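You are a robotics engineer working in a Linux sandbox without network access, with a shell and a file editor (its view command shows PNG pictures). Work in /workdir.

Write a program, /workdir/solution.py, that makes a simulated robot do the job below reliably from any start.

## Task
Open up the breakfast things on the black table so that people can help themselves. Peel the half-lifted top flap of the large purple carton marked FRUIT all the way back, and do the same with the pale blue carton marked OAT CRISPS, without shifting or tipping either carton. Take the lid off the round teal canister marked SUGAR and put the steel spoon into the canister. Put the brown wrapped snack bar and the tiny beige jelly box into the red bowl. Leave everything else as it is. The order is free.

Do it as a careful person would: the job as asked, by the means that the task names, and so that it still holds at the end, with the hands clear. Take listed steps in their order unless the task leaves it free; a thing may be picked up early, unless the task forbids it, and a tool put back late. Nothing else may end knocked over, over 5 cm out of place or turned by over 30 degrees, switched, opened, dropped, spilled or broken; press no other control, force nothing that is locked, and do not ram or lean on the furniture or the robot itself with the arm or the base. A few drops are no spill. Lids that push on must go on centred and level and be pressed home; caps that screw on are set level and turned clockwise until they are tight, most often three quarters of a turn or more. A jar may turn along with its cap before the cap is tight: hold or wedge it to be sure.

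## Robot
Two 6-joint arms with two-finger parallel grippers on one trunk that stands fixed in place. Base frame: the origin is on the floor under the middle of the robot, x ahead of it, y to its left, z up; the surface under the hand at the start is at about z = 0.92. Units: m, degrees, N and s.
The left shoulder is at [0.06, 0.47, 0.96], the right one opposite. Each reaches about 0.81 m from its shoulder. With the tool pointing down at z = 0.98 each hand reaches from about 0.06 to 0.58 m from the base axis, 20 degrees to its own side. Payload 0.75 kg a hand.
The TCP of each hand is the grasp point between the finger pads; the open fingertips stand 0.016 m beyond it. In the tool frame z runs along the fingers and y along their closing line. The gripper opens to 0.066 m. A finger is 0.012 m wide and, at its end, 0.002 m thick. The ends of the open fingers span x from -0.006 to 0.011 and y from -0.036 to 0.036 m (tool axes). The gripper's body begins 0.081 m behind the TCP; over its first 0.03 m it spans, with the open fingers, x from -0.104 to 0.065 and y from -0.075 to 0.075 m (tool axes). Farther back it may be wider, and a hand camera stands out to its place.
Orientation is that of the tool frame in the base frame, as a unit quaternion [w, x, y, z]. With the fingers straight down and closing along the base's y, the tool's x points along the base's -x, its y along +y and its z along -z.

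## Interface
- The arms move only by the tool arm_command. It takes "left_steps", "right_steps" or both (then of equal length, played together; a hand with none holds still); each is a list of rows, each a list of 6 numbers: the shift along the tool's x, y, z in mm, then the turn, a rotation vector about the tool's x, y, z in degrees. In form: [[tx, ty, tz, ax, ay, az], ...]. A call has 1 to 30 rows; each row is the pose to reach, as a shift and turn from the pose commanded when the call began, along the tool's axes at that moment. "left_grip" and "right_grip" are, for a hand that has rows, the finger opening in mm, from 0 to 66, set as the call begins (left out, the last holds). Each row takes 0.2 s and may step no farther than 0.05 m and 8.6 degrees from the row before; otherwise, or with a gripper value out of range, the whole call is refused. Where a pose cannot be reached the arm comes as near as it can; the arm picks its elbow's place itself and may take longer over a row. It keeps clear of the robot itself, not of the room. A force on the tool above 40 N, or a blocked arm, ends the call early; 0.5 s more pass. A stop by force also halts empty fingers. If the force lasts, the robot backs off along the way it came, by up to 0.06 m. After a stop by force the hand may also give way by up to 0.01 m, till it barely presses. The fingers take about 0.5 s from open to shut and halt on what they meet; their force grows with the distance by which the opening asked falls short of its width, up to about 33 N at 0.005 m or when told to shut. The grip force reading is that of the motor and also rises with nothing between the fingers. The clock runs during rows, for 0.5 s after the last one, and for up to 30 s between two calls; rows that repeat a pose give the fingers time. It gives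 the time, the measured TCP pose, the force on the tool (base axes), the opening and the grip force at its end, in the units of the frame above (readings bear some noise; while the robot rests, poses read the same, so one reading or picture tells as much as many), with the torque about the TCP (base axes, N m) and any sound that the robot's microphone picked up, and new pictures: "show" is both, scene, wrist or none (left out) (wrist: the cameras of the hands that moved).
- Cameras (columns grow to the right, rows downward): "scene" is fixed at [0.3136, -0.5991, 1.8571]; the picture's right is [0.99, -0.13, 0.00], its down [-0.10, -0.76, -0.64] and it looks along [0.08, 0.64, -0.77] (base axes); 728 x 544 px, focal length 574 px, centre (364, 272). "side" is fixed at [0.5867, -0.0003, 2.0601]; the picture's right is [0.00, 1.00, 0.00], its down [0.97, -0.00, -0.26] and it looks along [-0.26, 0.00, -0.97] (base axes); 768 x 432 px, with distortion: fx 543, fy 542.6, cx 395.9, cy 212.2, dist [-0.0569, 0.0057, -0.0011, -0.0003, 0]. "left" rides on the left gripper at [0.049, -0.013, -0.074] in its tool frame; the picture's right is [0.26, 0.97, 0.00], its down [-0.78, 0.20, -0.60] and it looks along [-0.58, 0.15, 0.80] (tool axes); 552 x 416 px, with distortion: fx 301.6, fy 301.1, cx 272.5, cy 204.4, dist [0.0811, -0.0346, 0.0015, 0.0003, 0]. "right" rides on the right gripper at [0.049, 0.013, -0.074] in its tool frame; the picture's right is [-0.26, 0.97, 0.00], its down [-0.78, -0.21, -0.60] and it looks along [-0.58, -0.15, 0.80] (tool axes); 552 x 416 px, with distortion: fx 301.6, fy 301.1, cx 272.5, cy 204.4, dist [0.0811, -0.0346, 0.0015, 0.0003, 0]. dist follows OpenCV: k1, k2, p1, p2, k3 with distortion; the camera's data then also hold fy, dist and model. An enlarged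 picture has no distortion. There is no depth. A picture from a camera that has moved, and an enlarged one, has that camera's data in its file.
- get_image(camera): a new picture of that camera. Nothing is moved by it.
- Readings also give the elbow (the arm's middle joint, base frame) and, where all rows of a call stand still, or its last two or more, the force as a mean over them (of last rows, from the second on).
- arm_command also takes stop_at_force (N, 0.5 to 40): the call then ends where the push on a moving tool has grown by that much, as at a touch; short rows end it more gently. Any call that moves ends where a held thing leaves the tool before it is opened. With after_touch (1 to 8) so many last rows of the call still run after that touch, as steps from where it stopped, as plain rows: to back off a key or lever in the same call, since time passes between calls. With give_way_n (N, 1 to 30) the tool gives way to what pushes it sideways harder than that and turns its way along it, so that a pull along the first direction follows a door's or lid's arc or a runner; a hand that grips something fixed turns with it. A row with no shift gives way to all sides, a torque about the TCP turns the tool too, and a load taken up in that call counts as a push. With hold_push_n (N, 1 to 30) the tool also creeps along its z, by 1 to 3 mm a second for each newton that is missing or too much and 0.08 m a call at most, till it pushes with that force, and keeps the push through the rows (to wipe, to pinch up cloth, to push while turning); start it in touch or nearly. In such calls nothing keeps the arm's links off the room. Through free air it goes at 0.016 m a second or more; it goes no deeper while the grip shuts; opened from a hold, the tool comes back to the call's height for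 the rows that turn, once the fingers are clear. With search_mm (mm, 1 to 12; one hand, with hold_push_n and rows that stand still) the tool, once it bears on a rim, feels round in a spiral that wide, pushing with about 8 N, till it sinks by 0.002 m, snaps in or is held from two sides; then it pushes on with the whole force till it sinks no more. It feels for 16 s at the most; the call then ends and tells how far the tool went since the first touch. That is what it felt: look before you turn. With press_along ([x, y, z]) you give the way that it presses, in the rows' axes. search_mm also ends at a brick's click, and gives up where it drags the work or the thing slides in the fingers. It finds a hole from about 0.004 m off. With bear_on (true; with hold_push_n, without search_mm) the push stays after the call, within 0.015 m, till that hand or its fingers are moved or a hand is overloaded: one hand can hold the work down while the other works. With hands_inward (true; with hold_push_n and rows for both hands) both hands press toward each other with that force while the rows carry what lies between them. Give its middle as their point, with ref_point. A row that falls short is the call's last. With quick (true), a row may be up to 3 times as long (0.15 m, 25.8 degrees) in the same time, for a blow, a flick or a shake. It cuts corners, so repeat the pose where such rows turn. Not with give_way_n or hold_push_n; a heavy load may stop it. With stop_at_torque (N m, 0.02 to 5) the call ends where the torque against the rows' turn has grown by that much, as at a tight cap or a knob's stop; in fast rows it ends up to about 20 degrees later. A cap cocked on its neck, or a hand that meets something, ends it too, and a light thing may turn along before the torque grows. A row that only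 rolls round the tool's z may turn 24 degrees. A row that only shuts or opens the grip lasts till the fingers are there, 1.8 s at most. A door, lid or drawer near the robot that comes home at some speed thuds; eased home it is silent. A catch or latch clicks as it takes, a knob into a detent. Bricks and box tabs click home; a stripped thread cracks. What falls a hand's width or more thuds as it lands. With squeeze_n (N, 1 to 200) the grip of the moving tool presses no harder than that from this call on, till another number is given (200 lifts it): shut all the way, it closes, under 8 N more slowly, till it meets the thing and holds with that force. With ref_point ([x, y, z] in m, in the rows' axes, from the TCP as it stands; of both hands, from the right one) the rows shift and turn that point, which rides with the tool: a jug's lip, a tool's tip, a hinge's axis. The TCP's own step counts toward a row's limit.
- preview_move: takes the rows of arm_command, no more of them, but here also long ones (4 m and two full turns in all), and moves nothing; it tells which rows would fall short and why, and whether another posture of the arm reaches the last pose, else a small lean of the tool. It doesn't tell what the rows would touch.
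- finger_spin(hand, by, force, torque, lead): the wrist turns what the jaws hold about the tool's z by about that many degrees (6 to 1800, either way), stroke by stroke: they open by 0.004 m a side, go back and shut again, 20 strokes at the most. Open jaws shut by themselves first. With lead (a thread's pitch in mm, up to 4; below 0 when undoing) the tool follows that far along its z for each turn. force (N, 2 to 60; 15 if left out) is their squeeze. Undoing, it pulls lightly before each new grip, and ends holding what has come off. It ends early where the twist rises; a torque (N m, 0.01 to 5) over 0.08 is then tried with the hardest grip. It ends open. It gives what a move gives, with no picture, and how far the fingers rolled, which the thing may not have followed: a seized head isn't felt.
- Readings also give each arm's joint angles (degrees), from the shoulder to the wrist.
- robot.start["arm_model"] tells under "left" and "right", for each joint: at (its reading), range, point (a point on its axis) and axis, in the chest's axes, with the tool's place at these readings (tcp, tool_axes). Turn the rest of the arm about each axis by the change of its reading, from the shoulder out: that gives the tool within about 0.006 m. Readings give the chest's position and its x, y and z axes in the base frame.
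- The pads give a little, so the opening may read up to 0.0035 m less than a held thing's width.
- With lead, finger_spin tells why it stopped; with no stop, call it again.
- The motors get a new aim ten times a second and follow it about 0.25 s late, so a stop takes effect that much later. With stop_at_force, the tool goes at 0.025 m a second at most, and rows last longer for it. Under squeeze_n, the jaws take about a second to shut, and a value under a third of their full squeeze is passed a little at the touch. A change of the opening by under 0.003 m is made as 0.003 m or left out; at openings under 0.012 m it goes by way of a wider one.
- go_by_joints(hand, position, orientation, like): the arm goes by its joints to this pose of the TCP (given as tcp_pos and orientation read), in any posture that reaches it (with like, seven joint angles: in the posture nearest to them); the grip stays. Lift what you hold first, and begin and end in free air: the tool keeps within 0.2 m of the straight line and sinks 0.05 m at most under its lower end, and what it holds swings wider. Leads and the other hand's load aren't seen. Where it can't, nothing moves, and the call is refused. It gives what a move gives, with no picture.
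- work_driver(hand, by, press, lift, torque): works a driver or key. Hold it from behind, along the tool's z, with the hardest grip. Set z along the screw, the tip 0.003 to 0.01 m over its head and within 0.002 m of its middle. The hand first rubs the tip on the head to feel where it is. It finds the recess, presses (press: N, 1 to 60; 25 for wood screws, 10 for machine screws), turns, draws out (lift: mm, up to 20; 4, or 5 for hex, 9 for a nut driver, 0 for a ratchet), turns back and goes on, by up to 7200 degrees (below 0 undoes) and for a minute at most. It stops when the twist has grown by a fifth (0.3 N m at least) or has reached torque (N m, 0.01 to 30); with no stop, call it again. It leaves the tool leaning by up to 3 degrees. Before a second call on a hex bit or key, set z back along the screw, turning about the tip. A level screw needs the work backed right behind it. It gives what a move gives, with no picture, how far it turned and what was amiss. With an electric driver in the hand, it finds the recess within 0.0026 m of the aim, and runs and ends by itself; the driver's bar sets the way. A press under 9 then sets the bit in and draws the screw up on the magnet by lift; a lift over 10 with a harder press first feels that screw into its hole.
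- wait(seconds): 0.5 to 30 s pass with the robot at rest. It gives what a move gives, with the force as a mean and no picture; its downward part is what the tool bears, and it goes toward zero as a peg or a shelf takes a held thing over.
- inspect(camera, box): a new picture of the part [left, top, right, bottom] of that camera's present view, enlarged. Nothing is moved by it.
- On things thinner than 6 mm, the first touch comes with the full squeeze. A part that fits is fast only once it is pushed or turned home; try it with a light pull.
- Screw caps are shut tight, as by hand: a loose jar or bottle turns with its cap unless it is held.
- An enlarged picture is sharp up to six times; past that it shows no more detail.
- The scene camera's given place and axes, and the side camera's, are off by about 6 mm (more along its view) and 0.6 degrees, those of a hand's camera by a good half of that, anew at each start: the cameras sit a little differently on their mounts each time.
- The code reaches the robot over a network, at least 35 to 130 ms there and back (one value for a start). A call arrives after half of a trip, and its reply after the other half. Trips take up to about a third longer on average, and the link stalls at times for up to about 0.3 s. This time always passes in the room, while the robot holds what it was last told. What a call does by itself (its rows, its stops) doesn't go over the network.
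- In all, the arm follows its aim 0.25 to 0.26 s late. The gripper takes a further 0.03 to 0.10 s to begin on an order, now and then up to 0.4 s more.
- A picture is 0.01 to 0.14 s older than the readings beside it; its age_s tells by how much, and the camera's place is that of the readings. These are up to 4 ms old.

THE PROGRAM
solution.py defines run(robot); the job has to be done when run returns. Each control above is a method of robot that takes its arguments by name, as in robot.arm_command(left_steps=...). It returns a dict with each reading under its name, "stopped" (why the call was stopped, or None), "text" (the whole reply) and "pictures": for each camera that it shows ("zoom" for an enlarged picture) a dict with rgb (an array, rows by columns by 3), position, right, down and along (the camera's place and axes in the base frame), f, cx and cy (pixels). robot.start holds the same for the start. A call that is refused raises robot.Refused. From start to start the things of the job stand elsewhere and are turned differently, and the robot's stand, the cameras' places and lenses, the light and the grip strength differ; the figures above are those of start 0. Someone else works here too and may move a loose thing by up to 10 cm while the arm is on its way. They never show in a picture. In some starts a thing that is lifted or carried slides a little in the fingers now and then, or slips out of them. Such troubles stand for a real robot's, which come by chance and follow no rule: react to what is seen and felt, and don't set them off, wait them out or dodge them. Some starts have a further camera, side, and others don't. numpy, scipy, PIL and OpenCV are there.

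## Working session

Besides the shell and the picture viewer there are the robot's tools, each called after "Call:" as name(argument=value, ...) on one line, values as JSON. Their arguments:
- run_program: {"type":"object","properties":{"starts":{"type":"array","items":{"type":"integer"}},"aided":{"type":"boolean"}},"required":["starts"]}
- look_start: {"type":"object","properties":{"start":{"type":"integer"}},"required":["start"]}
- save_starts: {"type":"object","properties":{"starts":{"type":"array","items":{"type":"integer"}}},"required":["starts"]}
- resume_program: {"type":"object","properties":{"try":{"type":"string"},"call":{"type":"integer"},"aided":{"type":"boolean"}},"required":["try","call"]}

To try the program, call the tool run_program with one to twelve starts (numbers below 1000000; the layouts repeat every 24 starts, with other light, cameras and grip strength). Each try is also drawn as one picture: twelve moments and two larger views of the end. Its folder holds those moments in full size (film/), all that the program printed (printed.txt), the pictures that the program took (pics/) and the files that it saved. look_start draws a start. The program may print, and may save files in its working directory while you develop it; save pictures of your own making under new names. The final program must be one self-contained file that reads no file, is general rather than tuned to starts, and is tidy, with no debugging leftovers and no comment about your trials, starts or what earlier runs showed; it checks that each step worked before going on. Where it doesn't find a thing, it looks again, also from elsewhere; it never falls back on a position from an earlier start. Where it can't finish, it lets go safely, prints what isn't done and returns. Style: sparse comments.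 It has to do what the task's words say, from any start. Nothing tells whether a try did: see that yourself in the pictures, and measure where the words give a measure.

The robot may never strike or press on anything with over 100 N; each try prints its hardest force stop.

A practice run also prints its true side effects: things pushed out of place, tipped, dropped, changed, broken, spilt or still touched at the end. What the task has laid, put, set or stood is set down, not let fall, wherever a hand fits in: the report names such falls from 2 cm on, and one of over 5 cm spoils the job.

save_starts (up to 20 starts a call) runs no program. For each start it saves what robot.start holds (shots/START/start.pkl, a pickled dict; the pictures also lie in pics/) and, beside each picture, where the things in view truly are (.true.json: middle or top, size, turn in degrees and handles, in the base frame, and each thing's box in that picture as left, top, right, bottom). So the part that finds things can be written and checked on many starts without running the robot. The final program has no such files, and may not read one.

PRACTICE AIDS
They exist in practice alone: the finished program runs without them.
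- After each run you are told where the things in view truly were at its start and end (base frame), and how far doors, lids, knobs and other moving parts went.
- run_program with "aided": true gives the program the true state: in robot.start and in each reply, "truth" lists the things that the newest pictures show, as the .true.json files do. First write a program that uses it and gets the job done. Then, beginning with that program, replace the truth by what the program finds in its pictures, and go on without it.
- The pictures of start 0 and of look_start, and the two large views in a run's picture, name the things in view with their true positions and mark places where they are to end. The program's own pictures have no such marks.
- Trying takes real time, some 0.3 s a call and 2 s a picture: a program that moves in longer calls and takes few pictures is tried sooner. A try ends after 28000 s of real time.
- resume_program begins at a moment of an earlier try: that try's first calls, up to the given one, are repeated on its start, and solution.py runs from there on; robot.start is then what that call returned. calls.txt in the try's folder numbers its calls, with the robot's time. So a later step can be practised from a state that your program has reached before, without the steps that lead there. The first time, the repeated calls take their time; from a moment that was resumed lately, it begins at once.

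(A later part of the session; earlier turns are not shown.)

```bash
cd /workdir && sed -n 1,520p solution.py
```

```text
"""Open two cartons and the sugar canister, put the spoon in it, fill the red bowl."""
from copy import copy
from dataclasses import dataclass, replace
from itertools import product

import cv2
import numpy as np
from scipy import ndimage
from scipy.spatial.transform import Rotation

DEG = np.pi / 180
UP = np.array([0, 0, 1.0])
TABLE = 0.92
WORK_AREA = np.array([[0.24, -0.56], [0.78, 0.52]])


# ---------------------------------------------------------------- geometry

def rot(axis, angle):
    c, s = np.cos(angle), np.sin(angle)
    i, j = (axis + 1) % 3, (axis + 2) % 3
    m = np.eye(3)
    m[i, i], m[i, j], m[j, i], m[j, j] = c, -s, s, c
    return m


def turn(vector):
    return Rotation.from_rotvec(vector).as_matrix()


def turn_vector(matrix):
    return Rotation.from_matrix(matrix).as_rotvec()


def norm(v):
    return np.linalg.norm(v, axis=-1)


def wrap(angle, period=2 * np.pi):
    return (angle + period / 2) % period - period / 2


def lathe(profile, n=32):
    a = np.linspace(0, 2 * np.pi, n, endpoint=False)
    return np.vstack([np.c_[r * np.cos(a), r * np.sin(a), np.full(n, z)] for r, z in profile])


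def block(dx, dy, dz):
    return np.array(list(product((-dx / 2, dx / 2), (-dy / 2, dy / 2), (0, dz))))


def line_gap(points, corners):
    """Distance from each point to a line through these corners."""
    start, along = corners[:-1], np.diff(corners, axis=0)
    offset = points[:, None] - start
    share = np.clip((offset * along).sum(2) / (along ** 2).sum(1), 0, 1)
    return norm(offset - share[..., None] * along).min(1)


def in_work_area(pos, margin=0.0):
    return ((pos[..., :2] > WORK_AREA[0] - margin) & (pos[..., :2] < WORK_AREA[1] + margin)).all(-1)


def table_grid(cell, margin):
    (x0, y0), (x1, y1) = WORK_AREA + [[-margin], [margin]]
    y, x = np.meshgrid(np.arange(y0, y1, cell), np.arange(x0, x1, cell))
    return np.stack([x, y, np.full_like(x, TABLE)], -1)


def climb(score, start, steps, levels=5):
    """Pattern search for a maximum."""
    x, steps = np.array(start, float), np.diag(steps)
    best = score(x)
    for _ in range(levels):
        for _ in range(20):
            before = best
            for step in (*steps, *-steps):
                value = score(x + step)
                if value > best:
                    x, best = x + step, value
            if best == before:
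                break
        steps = steps / 2
    return x, best


def cheapest(options, extra):
    """Of (cost, item) pairs the item, or None, for which cost + extra(item) is least, and that sum."""
    best, total = None, np.inf
    for cost, item in sorted(options, key=lambda option: option[0]):
        if cost >= total:
            break
        cost += extra(item)
        if cost < total:
            best, total = item, cost
    return best, total


def squeeze_cost(gap, least, plenty=0.025):
    return np.inf if gap < least else max(0, plenty - gap) * 30


# ---------------------------------------------------------------- the things

CARTONS = ('fruit', 'oat')
SIZES = {'fruit': (0.053, 0.235, 0.191), 'oat': (0.049, 0.186, 0.198), 'bar': (0.125, 0.034, 0.021),
         'jelly': (0.054, 0.029, 0.050), 'spoon': (0.189, 0.039, 0.018)}
FLAP_AJAR, FLAP_OPEN = 40 * DEG, 170 * DEG
# Round things as radius against height; the spoon as height and half width along its length.
PROFILES = {'canister': np.array([(0, 0), (0.053, 0), (0.053, 0.135)]),
            'lid': np.array([(0.0555, 0), (0.0555, 0.015), (0.048, 0.0205), (0.025, 0.025), (0, 0.0265)]),
            'bowl': np.array([(0, 0), (0.03, 0), (0.042, 0.005), (0.0585, 0.02), (0.0685, 0.04), (0.0755, 0.047), (0.0755, 0.05)])}
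KNOB = np.array([(0.005, 0.032), (0.0105, 0.037), (0.0105, 0.041), (0.008, 0.044)])
LID_SEAT = 0.121
SPOON = np.array([(-0.094, 0.002, 0.0055), (-0.07, 0.003, 0.0055), (-0.026, 0.008, 0.004), (0.025, 0.016, 0.0025)])
SHAPES = {name: lathe(profile) for name, profile in PROFILES.items()}
SHAPES.update(
    knob=lathe(KNOB, 16), rim=lathe([(0.0517, 0.135)]),
    belly=lathe(PROFILES['bowl'][:-2]), lip=lathe(PROFILES['bowl'][-2:]),
    scoop=lathe([(1, 0.012), (0.5, 0.002)], 16) * [0.031, 0.0195, 1] + [0.0635, 0, 0],
    stem=np.array([(x, side * half, z) for x, z, half in SPOON for side in (-1, 1)]),
    bar=np.vstack([block(0.084, 0.024, 0.021), block(0.09, 0.034, 0.011) + UP * 0.005, block(0.125, 0.03, 0) + UP * 0.0105]))
COLOUR = {'bowl': 'red', 'canister': 'teal', 'fruit': 'purple', 'oat': 'pale blue', 'lid': 'teal',
          'bar': 'brown', 'jelly': 'beige', 'spoon': 'steel'}


@dataclass
class Thing:
    """A thing with the middle of its foot at pos. A carton's flap is hinged along its +x side."""
    name: str
    pos: np.ndarray
    yaw: float = 0.0
    size: tuple = ()
    flap: float = FLAP_AJAR
    covered: bool = True
    with_spoon: bool = False
    inside: str = ''
    quality: float = 0.0
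    seen: float = 0.0

    def world(self, points):
        return np.asarray(points) @ rot(2, self.yaw).T + self.pos

    def local(self, points):
        return (points - self.pos) @ rot(2, self.yaw)

    def shifted(self, change):
        x, y, yaw, flap = change
        return replace(self, pos=self.pos + [x, y, 0], yaw=self.yaw + yaw, flap=self.flap + flap)

    def near(self, other):
        return norm(self.pos - other.pos) < 0.012 and abs(wrap(self.yaw - other.yaw)) < 10 * DEG and self.size == other.size

    def flap_section(self):
        """Hinge, free edge and edge of the tuck tab, as x and z."""
        width, _, height = self.size
        angles = self.flap - np.array([0, 105 * DEG])
        parts = np.c_[-np.cos(angles), np.sin(angles)] * [[width], [0.0135]]
        return np.cumsum([(width / 2 - 0.0005, height), *parts], axis=0)

    def shells(self):
        """Convex pieces that together give the thing's outline."""
        if self.name in CARTONS:
            halves = self.size[1] / 2 - np.array([0.001, 0.001, 0.007])
            flap = [(x, side * half, z) for (x, z), half in zip(self.flap_section(), halves) for side in (-1, 1)]
            return [block(*self.size), np.array(flap)]
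        if self.name == 'jelly':
            return [block(*self.size)]
        if self.name == 'canister' and self.covered:
            return [SHAPES['canister'], SHAPES['lid'] + UP * LID_SEAT]
        pieces = {'bowl': ('belly', 'lip'), 'spoon': ('scoop', 'stem')}
        return [SHAPES[piece] for piece in pieces.get(self.name, [self.name])]

    def details(self, eye):
        """Outlines that show inside the thing's own from this point of its frame."""
        if self.name in CARTONS and eye[0] < -0.06:
            return [block(*self.size)[:4]]
        if self.name == 'canister':
            return [SHAPES['knob'] + UP * LID_SEAT if self.covered else SHAPES['rim']]
        return [SHAPES['knob']] * (self.name == 'lid')

    def outline(self):
        return self.world(np.vstack(self.shells()))

    def patches(self):
        """Convex patches of colour as (points, colour, weight); a weight of -1 cuts a hole."""
        colour = COLOUR[self.name]
        if self.name == 'spoon':
            return [(self.world(shell), colour, weight) for shell, weight in zip(self.shells(), (1, 2))]
        if self.name in CARTONS and self.flap > 2 * FLAP_AJAR:
            body = self.world(block(*self.size))
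            return [(body, colour, 1), (body[1::2], colour, -1)]
        patches = [(self.outline(), colour, 1)]
        if self.name == 'canister' and not self.covered:
            patches.append((self.world(SHAPES['rim']), colour, -1))
        if self.name == 'lid':
            patches.append((self.world(SHAPES['knob']), 'brown', 3))
        return patches

    def gap(self, points):
        """Distance from each point to the thing."""
        x, y, z = self.local(points).T
        if self.name in PROFILES:
            section = np.c_[np.hypot(x, y), z]
            gap = line_gap(section, PROFILES[self.name]) - 0.002
            if self.with_spoon:
                gap = np.minimum(gap, line_gap(section, np.array([(0, 0.17), (0.06, 0.17), (0.04, 0.135)])) - 0.02)
            if self.name == 'canister' and self.covered:
                gap = np.minimum(gap, replace(self, name='lid', pos=self.pos + UP * LID_SEAT).gap(points))
            return np.minimum(gap, norm(section - [0, 0.036]) - 0.011) if self.name == 'lid' else gap
        beyond = np.c_[abs(x), abs(y), z] - np.multiply(self.size, [0.5, 0.5, 1])
        gap = norm(np.maximum(beyond, 0)) + np.minimum(beyond.max(1), 0)
        if self.name in CARTONS:
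            gap = np.minimum(gap, np.hypot(line_gap(np.c_[x, z], self.flap_section()), np.maximum(beyond[:, 1], 0)))
        return gap


# ---------------------------------------------------------------- pictures

# Hue range in degrees, saturation range, and least brightness as a multiple of the table's.
COLOURS = {'purple': (245, 300, 0.17, 1, 0.4), 'pale blue': (165, 225, 0.1, 0.38, 1.1),
           'teal': (165, 200, 0.38, 1, 0.5), 'red': (-15, 11, 0.3, 1, 0.6), 'brown': (12, 42, 0.28, 1, 0.6),
           'beige': (12, 55, 0.1, 0.42, 1.5), 'tan': (12, 55, 0.13, 0.42, 0.7)}
TABLE_TOP, TABLE_COLOUR = block(0.74, 1.1, 0) + [0.62, -0.1, TABLE], np.array([68, 65, 61.0])


class View:
    """A picture without distortion, with its camera and its colour classes."""

    def __init__(self, picture):
        self.origin = np.array(picture['position'], float)
        self.axes = np.array([picture['right'], picture['down'], picture['along']], float)
        self.focal = np.array([picture['f'], picture.get('fy', picture['f'])])
        self.centre = np.array([picture['cx'], picture['cy']])
        rgb = np.asarray(picture['rgb'], np.float32)
        self.shape = rgb.shape[:2]
        self.hidden = np.zeros(self.shape, bool)
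        if picture.get('dist') is not None:
            k = np.vstack([np.c_[np.diag(self.focal), self.centre], UP])
            maps = cv2.initUndistortRectifyMap(k, np.array(picture['dist'], float), None, k, self.shape[::-1], cv2.CV_32FC1)
            self.hidden = cv2.remap(np.ones(self.shape, np.float32), *maps, cv2.INTER_LINEAR) < 0.99
            rgb = cv2.remap(rgb, *maps, cv2.INTER_LINEAR, borderMode=cv2.BORDER_REPLICATE)
        self.rgb = cv2.GaussianBlur(rgb, (0, 0), 0.7)
        self.tone = np.sqrt(self.rgb)
        self.masks = {}

    def depth(self, points):
        return (points - self.origin) @ self.axes[2]

    def pixel_size(self, point):
        return max(norm(point - self.origin), 0.1) / self.focal[0]

    def project(self, points):
        q = (points - self.origin) @ self.axes.T
        return np.clip(q[..., :2] / np.maximum(q[..., 2:], 0.01) * self.focal + self.centre, -9000, 9000)

    def on_plane(self, pixel, z):
        ray = np.append((np.asarray(pixel) - self.centre) / self.focal, 1) @ self.axes
        return self.origin + ray * (z - self.origin[2]) / min(ray[2], -1e-3)

    def sample(self, image, pixels, outside=0):
        u, v = (np.atleast_2d(pixels[..., k]).astype(np.float32) for k in (0, 1))
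        return cv2.remap(np.asarray(image, np.float32), u, v, cv2.INTER_LINEAR, borderValue=(outside,) * 3)

    def hull(self, points):
        return cv2.convexHull(np.int32(self.project(points) * 16))[:, 0]

    def region(self, points, grow=0.0):
        """Mask of the convex hull of the points, grown by a length in metres."""
        mask = np.zeros(self.shape, np.uint8)
        if self.depth(points).max() > 0.02:
            hull = self.hull(points)
            cv2.fillConvexPoly(mask, hull, 1, shift=4)
            if grow:
                cv2.polylines(mask, [hull], True, 1, int(2 * grow / self.pixel_size(points.mean(0))) + 1, shift=4)
        return mask > 0

    def silhouette(self, thing, grow=0.0):
        return np.any([self.region(thing.world(shell), grow) for shell in thing.shells()], axis=0)

    def total(self, image, points):
        hull = self.hull(points)
        low = np.clip(hull.min(0) // 16, 0, self.shape[::-1])
        high = np.clip(hull.max(0) // 16 + 2, 0, self.shape[::-1])
        if (high <= low).any() or self.depth(points[0]) < 0.02:
            return 0.0
        mask = np.zeros((high - low)[::-1], np.uint8)
        cv2.fillConvexPoly(mask, np.int32(hull - low * 16), 1, shift=4)
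        return float((image[low[1]:high[1], low[0]:high[0]] * mask).sum())

    def hide_balls(self, centres, radii):
        mask = self.hidden.astype(np.uint8)
        for pixel, depth, radius in zip(self.project(centres), self.depth(centres), radii):
            if depth > 0.05:
                cv2.circle(mask, tuple(np.int32(pixel)), int(radius * self.focal[0] / depth), 1, -1)
        self.hidden = mask > 0

    def table_colour(self, guess, leeway):
        """The colour of the table top, from the dark pixels on it whose tint is near that of a guess."""
        pixels = self.rgb[self.region(TABLE_TOP) & ~self.hidden]
        pixels = pixels[((pixels / guess).min(1) > (1 - leeway) * (pixels / guess).max(1)) & (pixels.max(1) < 125)]
        return np.median(pixels, 0) if len(pixels) > 3000 else guess

    def classify(self, cast):
        """Balance the colours on the table top and sort the pixels into classes."""
        self.table, grey = self.region(TABLE_TOP), self.table_colour(cast, 0.2)
        glare = np.clip((self.rgb.max(2, keepdims=True) - 225) / 25, 0, 1)
        gain = grey.mean() / grey * (1 - glare) + glare
        self.balanced = np.float32(self.rgb * gain / np.clip(grey.mean(), 55, 75))
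        hue, sat, val = cv2.split(cv2.cvtColor(self.balanced, cv2.COLOR_RGB2HSV))
        for name, (h0, h1, s0, s1, v0) in COLOURS.items():
            self.masks[name] = ((hue - h0) % 360 < h1 - h0) & (sat > s0) & (sat <= s1) & (val > v0)
        self.masks['beige'] |= (sat < 0.2) & (val > 2.4) & (~self.masks['pale blue'] | (self.rgb[..., 0] > self.rgb[..., 2]))
        self.masks['bare'] = (sat * np.minimum(val, 1) < 0.13) & (val < 2.1)

    def contrast(self):
        """How far each pixel departs from its surroundings, where 1 is a clear departure."""
        if 'contrast' not in self.masks:
            shrink = min(1, (self.origin[2] - TABLE) * 1.1 / self.focal[0] / 0.0025)
            small = cv2.resize(np.uint8(np.clip(self.balanced * 60, 0, 255)), None, fx=shrink, fy=shrink, interpolation=cv2.INTER_AREA)
            around = cv2.resize(cv2.medianBlur(small, 23), self.shape[::-1]) / np.float32(60)
            change = np.log((self.balanced + 0.3) / (around + 0.3))
            light = change.mean(2)
            self.masks['contrast'] = np.maximum(light / 0.2, -light / 0.35) + norm(change - light[..., None]) / 0.12
        return self.masks['contrast']

    def evidence(self, colour):
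        """Per pixel: +1 for a thing of this colour, -1 against it."""
        if colour == 'steel':
            return np.minimum(self.contrast(), 1) * 2 - 1
        weight = np.where(self.masks['bare'], -1, -0.3).astype(np.float32)
        if colour in ('purple', 'pale blue'):
            weight[self.masks['beige'] | self.masks['brown']] = 0.3
        if colour == 'pale blue':
            weight[self.masks['purple'] | self.masks['teal']] = -0.6
        if colour == 'beige':
            weight[self.masks['tan']], weight[self.masks['red']] = 0.15, -1
        weight[self.masks[colour]] = 1
        if colour == 'pale blue':
            weight[~self.table & self.masks[colour]] = 0.2
        return weight

    def edges(self, pixels, normals, reach):
        """The offset along each normal to the clearest edge nearby, and whether there is one."""
        steps = np.arange(-reach - 0.75, reach + 0.8, 0.25)
        lines = pixels[:, None] + normals[:, None] * steps[:, None]
        tangents = normals[:, None, ::-1] * [1, -1]
        profile = sum(self.sample(self.tone, lines + k * tangents) for k in (-2, 0, 2)) / 3
        slope, steps = norm(profile[:, 6:] - profile[:, :-6]), steps[3:-3]
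        k = (np.minimum(slope, 1 + slope / 4) * np.exp(-0.5 * (steps / reach) ** 2)).argmax(1)
        return steps[k], (slope.max(1) > 0.3) & (abs(steps[k]) < reach)

    def crease(self, ends, hidden):
        """How clear an edge runs between two points, in the part that is in sight."""
        line = self.project(np.linspace(*ends, 40))
        across = (line[-1] - line[0])[::-1] * [1, -1] / max(norm(line[-1] - line[0]), 1)
        steps = np.r_[-1:1:5j] * max(1, 0.002 / self.pixel_size(ends.mean(0)))
        near, far = (self.sample(self.tone, line + (steps[:, None, None] + side) * across) for side in (-1, 1))
        seen = self.sample(hidden, line, 1)[0] < 0.5
        return (norm((near - far)[:, seen].sum(1)).max() * seen.sum()) ** 0.5 / len(line)

    def ridge(self, ends, hidden):
        """How clearly a thin bar between two points stands out from a ground that is alike on both its sides."""
        line = self.project(np.linspace(*ends, 24))
        along = line[-1] - line[0]
        across = along[::-1] * [0.009, -0.009] / max(norm(along), 1) / self.pixel_size(ends.mean(0))
        strips = np.array([line - across, line, line + across])
        seen = self.sample(hidden, strips, 1).max(0) < 0.5
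        if seen.sum() < 7 or seen.mean() * norm(along) < 20:
            return 0.0
        left, middle, right = self.sample(self.tone, strips[:, seen])
        return np.median(np.minimum(norm(middle - left), norm(middle - right)) - norm(left - right))

    def contour(self, thing, hidden):
        """Points on the thing's visible outlines, as a mix of its corners, and their normals in the picture."""
        shells = [thing.world(shell) for shell in thing.shells()]
        pieces = shells + [thing.world(detail) for detail in thing.details(thing.local(self.origin))]
        corners = np.vstack(pieces)
        mixes, normals, first = [np.zeros((0, len(corners)))], [np.zeros((0, 2))], 0
        for number, piece in enumerate(pieces):
            first += len(piece)
            if self.depth(piece).min() < 0.02:
                continue
            order = cv2.convexHull(np.float32(self.project(piece)), returnPoints=False)[:, 0] + first - len(piece)
            after = np.roll(order, -1)
            sides = self.project(corners[after]) - self.project(corners[order])
            length = np.r_[0, np.cumsum(norm(sides))]
            at = np.arange(2, length[-1], max(5, length[-1] / 200))
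            k = np.searchsorted(length, at) - 1
            share = (at - length[k]) / norm(sides)[k]
            mix = np.zeros((len(at), len(corners)))
            mix[range(len(at)), order[k]], mix[range(len(at)), after[k]] = 1 - share, share
            normal = sides[k, ::-1] * [1, -1] / norm(sides)[k, None]
            covered = hidden
            if number < len(shells):
                covered = np.any([hidden] + [self.region(other) for other in shells if other is not piece], axis=0)
            if len(at):
                pixels = self.project(mix @ corners)
                free = self.sample(covered, pixels + 3 * normal, 1)[0] + self.sample(hidden, pixels - 3 * normal, 1)[0] < 0.1
                mixes.append(mix[free])
                normals.append(normal[free])
        return np.vstack(mixes), np.vstack(normals)


class Search:
    """Fits the silhouette of one thing to the colours in some views, leaving out their hidden pixels."""

    def __init__(self, thing, views, hidden, within=9.0):
        self.thing, self.views, self.hidden, self.within = thing, views, hidden, within
        self.colour = COLOUR[thing.name]
        self.weights = [{colour: view.evidence(colour) * ~mask for _, colour, _ in thing.patches()}
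                        for view, mask in zip(views, hidden)]
        self.turns = thing.name in ('bar', 'jelly', 'spoon')

    def at(self, x):
        return replace(self.thing, pos=np.array([x[0], x[1], self.thing.pos[2]]), yaw=x[2] if self.turns else self.thing.yaw)

    def allowed(self, pos, margin=0.0):
        return in_work_area(pos, margin) & (norm(pos[..., :2] - self.thing.pos[:2]) < self.within + margin)

    def score(self, x):
        thing = self.at(x)
        return sum(weight * view.total(weights[colour], points) * view.pixel_size(thing.pos) ** 1.5
                   for points, colour, weight in thing.patches() for view, weights in zip(self.views, self.weights))

    def refine(self, pos, yaw, levels=4):
        n = 3 if self.turns else 2
        return climb(self.score, [pos[0], pos[1], yaw][:n], [0.008, 0.008, 0.12][:n], levels)

    def marks(self, thing):
        """For each view: how well the thing fills its silhouette without spilling over, and its share and pixels in sight."""
        patches = [(points, weight) for points, colour, weight in thing.patches() if colour == self.colour]
        marks = np.zeros((len(self.views), 3))
        for mark, view, weights, hidden in zip(marks, self.views, self.weights, self.hidden):
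            inside, core, wider = np.zeros((3, *view.shape), bool)
            area = 0
            for points, weight in patches:
                inside = inside | view.region(points) if weight > 0 else inside & ~view.region(points)
                core |= view.region(points, 0.005)
                wider |= view.region(points, 0.014)
                area += np.sign(weight) * cv2.contourArea(view.hull(points)) / 256
            seen, rim = inside & ~hidden, wider & ~core & ~hidden
            if seen.sum() > 40 and rim.sum() > 10:
                fill = np.clip(weights[self.colour][seen] * 0.8 + 0.4, 0, 1).mean()
                spill = np.clip(weights[self.colour][rim] * 1.4 - 0.4, 0, 1).mean()
                mark[:] = fill - spill, min(1, seen.sum() / max(area, 1)), seen.sum()
                if thing.name == 'spoon':
                    ridge = max(view.ridge(thing.world([(-0.088, y, 0.002), (0.01, y, 0.013)]), hidden) for y in (-0.002, 0, 0.002))
                    mark[0] += 0.15 * np.clip(ridge - 0.8, -1.8, 0.7)
        return marks

    def judge(self, x):
        thing = self.at(x)
        quality, share, _ = self.marks(thing).T
        weight = share ** 2 / [view.pixel_size(thing.pos) for view in self.views]
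        return replace(thing, quality=quality @ weight / max(weight.sum(), 1e-9), seen=share.max())

    def gain(self, fit):
        """How much better a fit is than the thing's known place, in the views that show both."""
        old, new = self.marks(self.thing), self.marks(fit)
        weight = np.minimum(old, new)[:, 1] ** 2 / [view.pixel_size(fit.pos) for view in self.views]
        return (new - old)[:, 0] @ weight / max(weight.sum(), 1e-9)

    def blob_seeds(self, view, weight):
        mask = cv2.morphologyEx(np.uint8(weight > 0.9), cv2.MORPH_OPEN, np.ones((2, 2)))
        _, _, stats, middles = cv2.connectedComponentsWithStats(cv2.morphologyEx(mask, cv2.MORPH_CLOSE, np.ones((5, 5))))
        height = (TABLE + self.thing.outline()[:, 2].max()) / 2
        found = []
        for k in 1 + np.argsort(-stats[1:, cv2.CC_STAT_AREA])[:30]:
            pos = view.on_plane(middles[k], height)
            if stats[k, cv2.CC_STAT_AREA] * view.pixel_size(pos) ** 2 > 2.5e-4 and self.allowed(pos, 0.05):
                found.append(pos)
        return [(pos, yaw * DEG) for pos in found[:5] for yaw in ((0, 60, 120) if self.turns else (0,))]

    def spoon_seeds(self, cell=0.002):
        """Matched filter on the table plane: contrast along the spoon and none beside it."""
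        plane = table_grid(cell, 0.1) + UP * 0.008
        flat = sum(view.sample(weights[self.colour], view.project(plane)) * (view.depth(plane) > 0.02)
                   for view, weights in zip(self.views, self.weights))
        found = []
        for yaw in np.arange(0, 360, 6) * DEG:
            kernel = np.zeros((121, 121), np.float32)
            for points, _, weight in replace(self.thing, pos=np.zeros(3), yaw=yaw).patches():
                hull = cv2.convexHull(np.int32((points[:, 1::-1] / cell + 60) * 16))
                kernel += weight * cv2.fillConvexPoly(np.zeros(kernel.shape, np.uint8), hull, 1, shift=4)
            gap = ndimage.distance_transform_edt(kernel == 0)
            beside = (gap > 2) & (gap < 7)
            response = cv2.filter2D(flat, -1, kernel / kernel.sum() - beside / np.float32(beside.sum()))
            response[~self.allowed(plane)] = -9
            k = np.unravel_index(response.argmax(), response.shape)
            found.append((response[k], plane[k], yaw))
        return [seed[1:] for seed in sorted(found, key=lambda seed: -seed[0])[:8]]

    def nearby(self):
        return self.judge(self.refine(self.thing.pos, self.thing.yaw)[0])

    def anywhere(self):
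        if self.thing.name == 'spoon':
            seeds = self.spoon_seeds()
        else:
            seeds = [seed for view, weights in zip(self.views, self.weights) for seed in self.blob_seeds(view, weights[self.colour])]
        seeds = sorted(seeds, key=lambda seed: -self.score([*seed[0][:2], seed[1]]))[:24]
        distinct = []
        for x, _ in sorted((self.refine(*seed, 2) for seed in seeds), key=lambda fit: -fit[1]):
            if self.allowed(x) and all(norm(x[:2] - other[:2]) > 0.03 for other in distinct):
                distinct.append(x)
        fits = [self.judge(self.refine(x, x[-1])[0]) for x in distinct[:4]]
        return max(fits, key=merit, default=replace(self.thing, quality=0, seen=0))


def merit(fit):
    return fit.quality * min(1, fit.seen / 0.7) ** 0.5


# ---------------------------------------------------------------- the arms

UPPER_ARM, FOREARM, HAND = 0.3059, 0.300, 0.1998
JOINT_RANGE = np.array([[-170, -85, 22, -160, 14, -168], [170, 77, 150, 160, 121, 168]]) * DEG
JOINT_SCALE = np.array([3, 3, 2, 1, 1, 0.5])
WIDE, TIP_X, TIP_Z = 0.066, 0.0032, 0.016
```

```bash
cd /workdir && cp solution.py dev/final_v4.py && rm -rf dev/src_v4 && cp -r src dev/src_v4 && sed -n 520,1120p solution.py
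```

```text
WIDE, TIP_X, TIP_Z = 0.066, 0.0032, 0.016
BODY = np.array([[0, y, -0.085, 0.026] for y in (-0.055, -0.028, 0, 0.028, 0.055)] + [[0.053, y, -0.084, 0.018] for y in (-0.015, 0.015)]
                + [[0.035, 0, -0.105, 0.022], [-0.008, 0, -0.118, 0.035], [-0.05, 0, -0.125, 0.02],
                   [-0.088, 0, -0.118, 0.034], [0, 0, -0.16, 0.032], [0, 0, -0.2, 0.038]])


def pointing(azimuth, pitch, roll=0.0):
    """Tool axes that point along an azimuth and below the level by a pitch."""
    return rot(2, azimuth) @ rot(1, np.pi / 2 + pitch) @ rot(2, roll)


def poses_between(start, end, steps):
    spin = turn_vector(end[1] @ start[1].T)
    return [(start[0] + share * (end[0] - start[0]), turn(share * spin) @ start[1]) for share in np.linspace(0, 1, steps + 1)]


def forward(shoulder, q):
    """TCP, tool axes, elbow and wrist at these joint angles."""
    upper, fore = rot(2, q[0]) @ rot(1, q[1]), rot(2, q[0]) @ rot(1, q[1] + q[2])
    axes = fore @ rot(2, q[3]) @ rot(1, q[4]) @ rot(2, q[5])
    elbow = shoulder + UPPER_ARM * upper[:, 2]
    wrist = elbow + FOREARM * fore[:, 2]
    return wrist + HAND * axes[:, 2], axes, elbow, wrist


def inverse(shoulder, pos, axes):
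    v = pos - HAND * axes[:, 2] - shoulder
    bend = np.arccos(np.clip((v @ v - UPPER_ARM ** 2 - FOREARM ** 2) / (2 * UPPER_ARM * FOREARM), -1, 1))
    waist = np.arctan2(v[1], v[0])
    lean = np.arctan2(norm(v[:2]), v[2]) - np.arctan2(FOREARM * np.sin(bend), UPPER_ARM + FOREARM * np.cos(bend))
    m = (rot(2, waist) @ rot(1, lean + bend)).T @ axes
    return np.array([waist, lean, bend, np.arctan2(m[1, 2], m[0, 2]), np.arccos(np.clip(m[2, 2], -1, 1)),
                     np.arctan2(m[2, 1], -m[2, 0])])


def finger(opening, side, depths=np.arange(7) * 0.012):
    """Points along the four long edges of one finger, in the tool frame, by their depth behind its tip."""
    return np.array([[TIP_X + sign * (0.0048 + flare * d), side * (opening / 2 + y + splay * d), TIP_Z - d]
                     for d in depths for sign in (-1, 1) for flare, y, splay in ((0.348, 0, 0.094), (0.21, 0.0027, 0.41))])


def hand_balls(opening):
    """The gripper as rows of x, y, z and radius in the tool frame."""
    fingers = np.vstack([finger(opening, -1), finger(opening, 1)])
    return np.vstack([np.c_[fingers, np.zeros(len(fingers))], BODY])


class Setback(Exception):
    """A step did not go as planned and has to be begun again."""


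class Impasse(Setback):
    """A step cannot be done as things stand."""


class FixedCamera:
    spread = np.r_[[0.6 * DEG] * 3, [0.008] * 3]
    drift = np.zeros(6)

    def __init__(self, name):
        self.name, self.error = name, np.zeros(6)

    def reading(self, view):
        return view.origin, view.axes

    def place(self, reading, error):
        return reading[0] + error[3:], reading[1] @ turn(error[:3]).T


class Arm:
    """An arm with its camera. Its error is six joint offsets, a shift of the hand, and a turn and a shift of the lens."""
    spread = np.r_[np.array([1, 0.5, 0.5, 3, 2, 2.5]) * DEG, 0.003, 0.004, 0.003, [0.35 * DEG] * 3, [0.0008] * 3]
    drift = np.r_[np.array([0.05, 0.05, 0.07, 0.1, 0.1, 0.1]) * DEG, [0.0004] * 3, np.zeros(6)]

    def __init__(self, robot, name, things):
        start = robot.start
        self.robot, self.name, self.things = robot, name, things
        self.shoulder = np.add(start['chest position'], start['arm_model'][name]['point'][1])
        self.side = np.sign(self.shoulder[1])
        self.error, self.load, self.clutter = np.zeros(15), None, np.zeros((0, 2))
        self.note(start)
        self.home, self.aim, self.bias = self.read, self.read, np.zeros(6)
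        pos, axes = forward(self.shoulder, self.read)[:2]
        view = View(start['pictures'][name])
        self.lens, self.lens_axes = (view.origin - pos) @ axes, view.axes @ axes
        view.origin, view.axes = self.lens, self.lens_axes
        for side in (-1, 1):
            view.hidden |= view.region(finger(WIDE, side), 0.003)
        self.window = view

    def note(self, reply):
        w, *xyz = reply[f'{self.name}_orientation']
        self.read = inverse(self.shoulder, np.array(reply[f'{self.name}_tcp_pos']), Rotation.from_quat([*xyz, w]).as_matrix())
        self.opening, self.push = reply[f'{self.name}_opening'], reply[f'{self.name}_force'][2]

    def base(self, error=None):
        error = self.error if error is None else error
        return error[6:9] + forward(self.shoulder, self.home)[0] - forward(0, self.home + error[:6])[0]

    @property
    def joints(self):
        return self.read + self.error[:6]

    @property
    def pose(self):
        return forward(self.base(), self.joints)[:2]

    def reading(self, view):
        axes = view.axes.T @ self.lens_axes
        return inverse(self.shoulder, view.origin - axes @ self.lens, axes)

    def place(self, reading, error):
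        pos, axes = forward(self.base(error), reading + error[:6])[:2]
        axes = axes @ turn(error[9:12])
        return pos + axes @ (self.lens + error[12:]), self.lens_axes @ axes.T

    def find_lens(self, views):
        """Find where the camera sits on the hand from the edges of the open fingers."""
        view, lines = self.window, []
        for side in (-1, 1):
            corners = finger(WIDE, side, (0, 0.032, 0.045))
            lines += [np.linspace(corners[a], corners[b], 14)[1:-1] for a, b in ((8, 0), (0, 2), (3, 7))]
        points = np.vstack(lines)
        along = np.repeat([np.subtract(*view.project(line[[0, -1]])) for line in lines], 12, axis=0)
        across = along[:, ::-1] * [1, -1] / norm(along)[:, None]
        for step, blur in ((0.0015, 2.5), (0.0002, 0.7)):
            softs = [cv2.GaussianBlur(each.tone, (0, 0), blur) for each in views]
            shifts = self.error[12:] + step * np.array(list(product(range(-7, 8), repeat=3)))
            near, far = (view.project(points - shifts[:, None]) + side * across * (blur + 0.5) for side in (-1, 1))
            slopes = [norm(view.sample(soft, near) - view.sample(soft, far)) for soft in softs]
            self.error[12:] = shifts[np.sqrt(slopes).sum((0, 2)).argmax()]

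    def balls(self, q, hand=None, base=None):
        """Centres and radii of balls that fill the arm, its hand and its load."""
        hand = self.hand() if hand is None else hand
        base = self.base() if base is None else base
        pos, axes, elbow, wrist = forward(base, q)
        share = np.arange(1, 9)[:, None] / 8
        links = np.vstack([base + share * (elbow - base), elbow + share * (wrist - elbow)])
        return np.vstack([hand[:, :3] @ axes.T + pos, links]), np.r_[hand[:, 3], np.full(len(links), 0.04)]

    def hand(self):
        load = [] if self.load is None else [np.c_[self.load, np.zeros(len(self.load))]]
        return np.vstack([hand_balls(self.opening), *load])

    def solve(self, pos, axes):
        """Joint angles for this pose, or None if it is out of reach."""
        q = inverse(self.base(), pos, axes)
        read = q - self.error[:6]
        return q if ((read > JOINT_RANGE[0]) & (read < JOINT_RANGE[1])).all() else None

    def gaps(self, path, hand=None, touch=()):
        """The least gap at each posture of a path. Fingers and load may touch the things named, or the table."""
        hand, base = self.hand() if hand is None else hand, self.base()
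        points, radii = (np.array(part) for part in zip(*(self.balls(q, hand, base) for q in path)))
        near, least = points[..., 2] < TABLE + 0.36, np.ones(radii.shape)
        points, radii = points[near], radii[near]
        x, y, z = points.T
        gaps = {name: thing.gap(points) for name, thing in self.things.items()}
        gaps.update(table=np.where(x > 0.2, z - TABLE, 1), clutter=np.maximum(y - WORK_AREA[0, 1], z - TABLE - 0.17))
        least[near] = np.min([np.where((radii > 0) | (name not in touch), gap - radii, 1) for name, gap in gaps.items()], axis=0)
        return least.min(1, initial=0.08)

    def clearance(self, path, hand=None, touch=()):
        return -1.0 if any(q is None for q in path) else self.gaps(path, hand, touch).min()

    def room(self, poses, hand=None, touch=()):
        return self.clearance([self.solve(*pose) for pose in poses], hand, touch)

    def dip(self, pos, axes):
        """How far the gripper's body comes down into the height of a low thing, over cluttered parts of the table."""
        centres = BODY[:, :3] @ axes.T + pos
        dips = [(TABLE + 0.037 + radius - centre[2], centre[:2], radius) for centre, radius in zip(centres, BODY[:, 3])]
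        return max((dip for dip, centre, radius in dips if dip > 0 and (norm(self.clutter - centre) < radius).any()), default=0)

    def sight(self, pos, axes, points, skip):
        """The share of the points that the camera would see from this pose, past the open fingers and the things."""
        local = (points - pos) @ axes
        seen = (self.window.sample(self.window.hidden, self.window.project(local), 1)[0] < 0.5) & (self.window.depth(local) > 0.05)
        rays = np.linspace(points, pos + axes @ self.lens, 16)[1:].reshape(-1, 3)
        for name, thing in self.things.items():
            if name not in skip:
                seen &= (thing.gap(rays) > 0.004).reshape(15, -1).all(0)
        return seen.mean()

    def vantage(self, points, choices, skip=(), ranges=(0.22, 0.29, 0.36)):
        """The posture with the best view of the points, among choices of tool axes that are given with a cost."""
        middle, options = (points.min(0) + points.max(0)) / 2, []
        for (cost, axes), distance, slant in product(choices, ranges, (0.25, 0.45)):
            pos = middle - axes @ (self.lens + distance * np.array([-slant, 0.1 * self.side, 1]) / np.hypot(1, slant))
            q = self.solve(pos, axes)
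            if q is not None:
                options.append((cost + distance + 0.03 * norm(q - self.joints), (pos, axes)))
        pose, _ = cheapest(options, lambda pose: 2 - 2 * self.sight(*pose, points, skip) if self.room([pose]) > 0.03 else np.inf)
        if pose is None:
            raise Setback(f'no place to look from for the {self.name} arm')
        return self.solve(*pose)

    def bearing(self, point):
        return np.arctan2(*(point - self.shoulder)[1::-1])

    def lag(self, way):
        """How far the command must lead each joint to turn it this way. The shoulder's friction grows with its load."""
        pos, _, elbow, wrist = forward(0, self.read)
        lever = norm((0.36 * elbow + 0.43 * wrist + 0.21 * pos)[:2])
        return self.bias + (0.17 - np.array([0.3, 0.4 + 5 * lever, 1.05, 0.35, 0.4, 0.3]) * (way < 0)) * DEG

    def play(self, path, rest=1, grip=None, **options):
        """One call through these joint angles, after rows that take up the joints' play. Returns why it was stopped."""
        start, way = self.read, path[-1] - self.joints
        lead = np.clip(self.aim - start, self.lag(-1) - 0.4 * DEG, self.lag(1) + 0.4 * DEG)
        lead = np.where(abs(way) > 0.25 * DEG, self.lag(way), lead)
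        aims = [*np.linspace(self.aim, start + lead, int(abs(start + lead - self.aim).max() / (1.5 * DEG) + 1.6))[1:],
                *(q - self.error[:6] + lead for q in path)]
        pos0, axes0 = forward(0, self.aim)[:2]
        rows = [np.r_[(pos - pos0) @ axes0 * 1000, turn_vector(axes0.T @ axes) / DEG].tolist()
                for pos, axes, *_ in (forward(0, aim) for aim in aims)]
        options[f'{self.name}_steps'] = rows + rows[-1:] * rest
        if grip is not None:
            options[f'{self.name}_grip'] = float(np.clip(grip, 0, WIDE) * 1000)
        reply = self.robot.arm_command(**options)
        self.note(reply)
        if reply['stopped'] or 'commanded pose' in reply['text'] or abs(aims[-1] - self.read).max() > 10 * DEG:
            self.aim = self.read
        else:
            self.aim, moved = aims[-1], self.read - start
            self.bias += 0.35 * np.clip(self.aim - self.read - self.lag(moved), -DEG, DEG) * (abs(moved) > 0.3 * DEG)
        return reply['stopped']

    def move(self, path, **options):
        stopped = self.play(path, **options)
        if stopped:
            raise Setback(f'the {self.name} arm {stopped}')

    def sweep(self, between, stride, **options):
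        """Follow between(share), which leads from the present joint angles to the goal, in rows of a safe length."""
        for _ in range(8):
            way = between()
            poses = [forward(0, way(share)) for share in np.linspace(0, 1, 25)]
            rows = int(24 * max(max(norm(a[0] - b[0]) / stride, norm(turn_vector(a[1].T @ b[1])) / (6.8 * DEG))
                                for a, b in zip(poses, poses[1:]))) + 1
            self.move([way(k / rows) for k in range(1, min(rows, 17) + 1)], **options)
            if rows <= 17:
                return

    def swing(self, goal, **options):
        def between():
            start = self.joints
            return lambda share: start + share * (goal - start)
        self.sweep(between, 0.045 if self.load is None else 0.03, **options)

    def line(self, goal, goal_axes=None, stride=0.025, **options):
        goal_axes = self.pose[1] if goal_axes is None else goal_axes

        def between():
            (pos, axes), base = self.pose, self.base()
            spin = turn_vector(goal_axes @ axes.T)
            return lambda share: inverse(base, pos + share * (goal - pos), turn(share * spin) @ axes)
        if min(between()(share)[4] for share in np.linspace(0.1, 1, 10)) < 6 * DEG:
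            raise Setback(f'the {self.name} wrist would pass its dead point')
        self.sweep(between, stride, **options)

    def glide(self, start, end, step, lag=1.0):
        """Go from pose to pose in short calls, which make up for the joints' lag. Returns the way left if held back."""
        length = norm(end[0] - start[0])
        along = (end[0] - start[0]) / max(length, 1e-9)
        for pose in poses_between(start, end, int(length / step) + 1)[1:]:
            before = self.pose[0]
            self.line(*pose, stride=step * 0.6)
            if (pose[0] - self.pose[0]) @ along > lag and (self.pose[0] - before) @ along < 0.0012:
                return norm(end[0] - self.pose[0])
        return 0.0

    def settle(self, pose, within):
        target = pose[0]
        for _ in range(3):
            if norm(self.pose[0] - pose[0]) > within:
                self.line(target, pose[1])
                target = target + (pose[0] - self.pose[0]) * 0.6

    def sink(self, height):
        """Go on down to this height of the TCP, unless the fingers land on something first."""
        for step in (0.001, 0.003, 0.003):
            pos = self.pose[0]
            if pos[2] < height + 0.001:
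                return
            self.line(np.r_[pos[:2], height - step])
            if (step > 0.001 or self.push > 10.5) and self.pose[0][2] > pos[2] - 0.0005:
                return

    def nod(self, drop):
        """Lower the fingers by the wrist alone, which has the least play."""
< truncated lines 293-354 >
..., 'canister', 'fruit')
GOOD_FIT = {'bowl': 0.55, 'canister': 0.5, 'fruit': 0.35, 'oat': 0.4, 'lid': 0.35, 'bar': 0.35, 'jelly': 0.55, 'spoon': 0.55}
VESSELS = {'bar': ('bowl', 0.028, 0.045), 'jelly': ('bowl', 0.016, 0.055), 'lid': ('canister', LID_SEAT, 0.035)}


class World:
    """Estimates the places of the things and the errors of all cameras together, as one Kalman filter."""

    def __init__(self, robot):
        self.robot, self.things, self.aligned, self.pushed = robot, {}, set(), set()
        self.arms = {name: Arm(robot, name, self.things) for name in ('left', 'right')}
        self.fixed = [name for name in robot.start['pictures'] if name in ('scene', 'side')]
        self.cameras = {**self.arms, **{name: FixedCamera(name) for name in self.fixed}}
        self.casts = {name: View(robot.start['pictures'][name]).table_colour(TABLE_COLOUR, 0.42) for name in self.cameras}
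        self.models = {name: Thing(name, UP * TABLE, size=SIZES.get(name, ())) for name in COLOUR}
        spreads = {**{name: camera.spread for name, camera in self.cameras.items()}, **{name: np.ones(4) for name in COLOUR}}
        self.cov = np.diag(np.concatenate(list(spreads.values())) ** 2)
        ends = np.cumsum([len(spread) for spread in spreads.values()])
        self.pending = np.zeros(len(self.cov))
        self.index = {name: np.arange(end - len(spread), end) for (name, spread), end in zip(spreads.items(), ends)}

    def put(self, thing, spread=0.03):
        """Enter a thing at a new and still uncertain place."""
        k = self.index[thing.name]
        self.things[thing.name] = thing
        self.cov[k], self.cov[:, k], self.pending[k] = 0, 0, 0
        self.cov[k, k] = np.array([spread, spread, 0.03 if thing.name in CARTONS else 0.3, 0.03]) ** 2

    def snap(self, name):
        camera = self.cameras[name]
        view = View(self.robot.get_image(camera=name)['pictures'][name])
        view.camera, view.reading = camera, camera.reading(view)
        view.origin, view.axes = camera.place(view.reading, camera.error)
        for arm in self.arms.values():
            if arm is camera:
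                view.opening, view.load = arm.opening, arm.load
            else:
                centres, radii = arm.balls(arm.joints)
                view.hide_balls(centres, radii + 0.012)
        return view

    def prepare(self, view):
        camera = view.camera
        view.origin, view.axes = camera.place(view.reading, camera.error)
        if camera.name in self.arms:
            pos, axes = forward(camera.base(), view.reading + camera.error[:6])[:2]
            load = [] if view.load is None else [(view.load, 0.008)]
            for points, grow in [(finger(view.opening, side), 0.0015) for side in (-1, 1)] + load:
                view.hidden |= view.region(points @ axes.T + pos, grow)
        view.classify(self.casts[camera.name])

    def hidden(self, view, thing, everything=False):
        """The pixels of a view in which other things stand before this one, or anywhere."""
        foot = np.array([[*view.origin[:2], TABLE + 0.01]])
        before = [other for name, other in self.things.items() if name not in (thing.name, thing.inside)
                  and (everything or other.inside == thing.name or other.gap(foot) < thing.gap(foot))]
        return np.any([view.hidden] + [view.silhouette(other, 0.004) for other in before], axis=0)

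    def search(self, thing, views, everything=False, within=9.0):
        return Search(thing, views, [self.hidden(view, thing, everything) for view in views], within)

    def align(self, views):
        """First bearings for cameras that may still be some degrees off."""
        sightings = []
        for name in LANDMARKS:
            model = self.things.get(name, self.models[name])
            fits = [(view, Search(model, [view], [view.hidden]).anywhere()) for view in views]
            fits = [(view, fit) for view, fit in fits if merit(fit) > GOOD_FIT[name] and fit.seen > 0.45]
            if fits:
                middle = np.median([fit.pos for _, fit in fits], axis=0)
                if name not in self.things:
                    self.put(min((fit for _, fit in fits), key=lambda fit: norm(fit.pos - middle)))
                sightings += [(view, fit) for view, fit in fits if norm(fit.pos - self.things[name].pos) < 0.08]
        self.adjust(views, sightings)
        self.aligned |= {view.camera.name for view, _ in sightings}

    def shown(self, thing, views):
        """How well the thing fits in each of the views that should show it."""
        return [quality for quality, share, pixels in self.search(thing, views).marks(thing) if share > 0.2 or pixels > 1000]

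    def locate(self, name, views):
        """Whether the views show the thing, at its last place or at a new one."""
        known, need = self.things.get(name), GOOD_FIT[name]
        if not known:
            return self.discover(self.models[name], views)
        shown = self.shown(known, views)
        if not shown:
            return name in LANDMARKS and self.discover(known, views, 0.16)
        search = self.search(known, views)
        still, fit = search.judge([*known.pos[:2], known.yaw]), search.nearby()
        if fit.quality > need and fit.seen > 0.45 and search.gain(fit) > 0.13:
            self.put(fit)
            return True
        faint = need + 0.1 if known.covered and name != 'spoon' else 0.4
        return still.quality > need or self.discover(known, views, 0.16) or max(shown) > faint

    def discover(self, last, views, within=9.0):
        """Look for a thing at a new place: on the table, or else in or on the vessel that can take it."""
        name = last.name
        homes = [(replace(last, pos=np.r_[last.pos[:2], TABLE], inside=''), within)]
        vessel, height, play = VESSELS.get(name, ('', 0, 0))
        if vessel in self.things:
            homes.append((replace(last, pos=self.things[vessel].pos + UP * height, inside=vessel), play))
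        sizes = [SIZES[name], tuple(np.take(SIZES[name], [0, 2, 1]))] if name == 'jelly' else [last.size]
        for model, radius in homes:
            fits = [self.search(replace(model, size=size), views, True, radius).anywhere() if name not in LANDMARKS
                    else Search(model, views, [view.hidden for view in views], radius).anywhere() for size in sizes]
            fit = max(fits, key=lambda fit: merit(fit) + 0.08 * (fit.size == sizes[0]))
            core = (fit.outline() + fit.outline().mean(0)) / 2
            free = fit.inside or all(other.gap(core).min() > -0.006 for other in self.things.values() if other.name != name)
            if merit(fit) > GOOD_FIT[name] + 0.05 and fit.seen > 0.45 and free:
                self.put(fit)
                return True
        return False

    def lose(self, thing):
        """Forget where a thing is, apart from a hint."""
        self.things.pop(thing.name, None)
        self.models[thing.name] = replace(thing, pos=np.r_[thing.pos[:2], TABLE], inside='')

    def find_flap(self, name, views):
        """Set a flap to the angle at which it covers bare card, and its own edge and that of its tab show."""
        carton, k = self.things[name], self.index[name][3]
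        masks, half = [self.hidden(view, carton) for view in views], carton.size[1] / 2 - 0.01
        cards = [np.where(view.masks['beige'] | view.masks['brown'], 0.1 + 0.9 * view.table, -1) * 10 * view.pixel_size(carton.pos) ** 1.5
                 * ~(mask | view.region(carton.world(block(*carton.size)))) for view, mask in zip(views, masks)]

        def score(each):
            edges = [each.world([(x, -half, z), (x, half, z)]) for x, z in each.flap_section()[1:]]
            return sum(view.total(card, each.world(each.shells()[1])) + sum(view.crease(edge, mask) for edge in edges)
                       for view, card, mask in zip(views, cards, masks))
        self.things[name] = max((replace(carton, flap=angle) for angle in np.arange(30, 173) * DEG), key=score)
        self.cov[k], self.cov[:, k], self.cov[k, k] = 0, 0, 0.02 ** 2

    def study(self, views, names):
        """Update the estimate from these views; returns the names of the things that they show."""
        for view in views:
            self.prepare(view)
            k = self.index[view.camera.name]
            self.cov[k, k] += view.camera.drift ** 2
        if any(view.camera.name not in self.aligned for view in views):
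            self.align(views)
        found = [name for name in COLOUR if name in names and self.locate(name, views)]
        for name in found:
            k = self.index[name]
            self.cov[k, k] += np.array([0.001, 0.001, 0.005, 0]) ** 2
            if name in self.pushed:
                self.cov[k, k] += np.array([0.008, 0.002, 0.02, 0]) ** 2
                self.find_flap(name, views)
                self.pushed.remove(name)
        sightings = []
        for name, thing in self.things.items():
            if name in found or name in LANDMARKS + CARTONS:
                sightings += [(view, thing) for view, (quality, share, pixels) in zip(views, self.search(thing, views).marks(thing))
                              if (share > 0.15 or pixels > 1000) and quality > (0.2 if name in found else GOOD_FIT[name])]
        self.cov, self.pending = self.adjust(views, sightings), 0 * self.pending
        return found

    def adjust(self, views, sightings):
        """Move cameras and things until the outlines lie on the edges in the views. Returns the new covariance."""
        prior = np.linalg.inv(self.cov)
        masks = [self.hidden(view, thing) for view, thing in sightings]
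        for turn_number, reach in enumerate((10, 10, 7, 5, 3, 2, 2)):
            normal, pull = prior.copy(), -prior @ self.pending
            for (view, first), hidden in zip(sightings, masks):
                k = np.r_[self.index[view.camera.name], self.index[first.name]]
                slopes, misses = self.edge_terms(view, first if turn_number == 0 else None, first.name, hidden, reach)
                normal[np.ix_(k, k)] += slopes.T @ slopes
                pull[k] += slopes.T @ misses
            step = np.linalg.solve(normal, pull)
            self.pending += step
            for name, camera in self.cameras.items():
                camera.error = camera.error + step[self.index[name]]
            for name, thing in self.things.items():
                self.things[name] = thing.shifted(step[self.index[name]])
        for view in views:
            view.origin, view.axes = view.camera.place(view.reading, view.camera.error)
        return np.linalg.inv(normal)

    def edge_terms(self, view, guess, name, hidden, reach):
        """Weighted distances from one outline to its edges, and their slopes over the camera's and the thing's values."""
        camera, thing = view.camera, self.things[name]
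        view.origin, view.axes = camera.place(view.reading, camera.error)
        guess = guess or thing
        mix, normals = view.contour(guess, hidden)
        if len(mix) < 8:
            return np.zeros((0, len(camera.error) + 4)), np.zeros(0)
        eye, moved = guess.local(view.origin), copy(view)

        def across(change, base=thing):
            moved.origin, moved.axes = camera.place(view.reading, camera.error + change[:-4])
            each = base.shifted(change[-4:])
            return (moved.project(mix @ each.world(np.vstack(each.shells() + each.details(eye)))) * normals).sum(1)

        steps = np.eye(len(camera.error) + 4) * 1e-5
        corners = guess.world(np.vstack(guess.shells() + guess.details(eye)))
        offsets, found = view.edges(view.project(mix @ corners), normals, reach)
        now = across(0 * steps[0])
        slopes = np.transpose([across(step) - now for step in steps]) / 1e-5
        misses = across(0 * steps[0], guess) + offsets - now
        noise = np.hypot(0.6, 0.0007 / view.pixel_size(thing.pos)) * max(1, len(mix) / 25) ** 0.5
        weight = found / noise / np.hypot(1, offsets / (reach / 3.5))
        return slopes * weight[:, None], misses * weight

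    def shows_handle(self, view):
        """Whether something thin leans in the canister."""
        canister = self.things['canister']
        hidden = np.float32(view.hidden | ~view.region(canister.world(SHAPES['rim'])))
        return any(view.ridge(canister.world(np.array([(0.007, skew, 0.055), (0.047, 0, 0.14)]) @ rot(2, angle).T), hidden) > 0.55
                   for angle, skew in product(np.arange(0, 360, 2) * DEG, (0, -0.008, 0.008, -0.016, 0.016)))

    def spoon_turn(self, arm, hold, before, after):
        """How far the held spoon has turned between the fingers. Its scoop is a spot that differs between earlier and later views."""
        (pos, axes), angles = arm.pose, np.arange(-80, 81, 4) * DEG
        scores = np.zeros(len(angles))
        for old, view in zip(before, after):
            sharp, soft = (cv2.GaussianBlur(view.tone - old.tone, (0, 0), blur) for blur in (0.8, 2.5))
            change, shown = np.minimum(2 * norm(sharp - soft), 1), ~(view.hidden | old.hidden)
            for k, angle in enumerate(angles):
                scoop = pos + (SHAPES['scoop'] - hold.point) @ hold.squared @ rot(1, angle) @ axes.T
                inside, around = view.region(scoop, 0.002), view.region(scoop, 0.02) & ~view.region(scoop, 0.008) & shown
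                if inside.any() and around.any():
                    scores[k] += (change[inside & shown] - change[around].mean()).sum() / inside.sum()
        return angles[scores.argmax()] if scores.max() > 0.42 else 0.0

    def clutter(self, views, cell=0.002):
        """Points on the table's plane, and how unlike bare table it looks at each. Lone lines count little."""
        plane = table_grid(cell, 0.15)
        total, weights = 0, 1
        for view in views:
            pixels = view.project(plane)
            hidden = np.any([view.hidden] + [view.silhouette(thing, 0.004) for thing in self.things.values()], axis=0)
            shown = ndimage.binary_erosion((view.sample(hidden, pixels, 1) < 0.1) & (view.depth(plane) > 0.02), iterations=4)
            colour = np.log(view.sample(view.balanced, pixels) + 0.05)
            light = ndimage.grey_opening(colour.mean(2), 11)
            tint = norm(cv2.blur(colour - colour.mean(2, keepdims=True), (7, 7)))
            rough = ndimage.gaussian_gradient_magnitude(light, 1.5) / cell
            odd = np.clip(np.max([tint / 0.03 - 1.3, rough / 40 - 0.2, light / 0.2 - 3], axis=0), 0, 1)
            weight = shown * 0.02 / view.pixel_size(plane.mean((0, 1)))
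            total, weights = total + weight * odd, weights + weight
        dense = np.clip(ndimage.gaussian_filter(total / weights, 0.012 / cell) / 0.1 - 1.1, 0, 1.5)
        return plane[::5, ::5], cv2.blur((0.4 * total + 0.2) / weights + dense, (5, 5))[::5, ::5]


# ---------------------------------------------------------------- plans

def stretch_cost(q):
    """A nearly straight arm moves less truly and feels less."""
```

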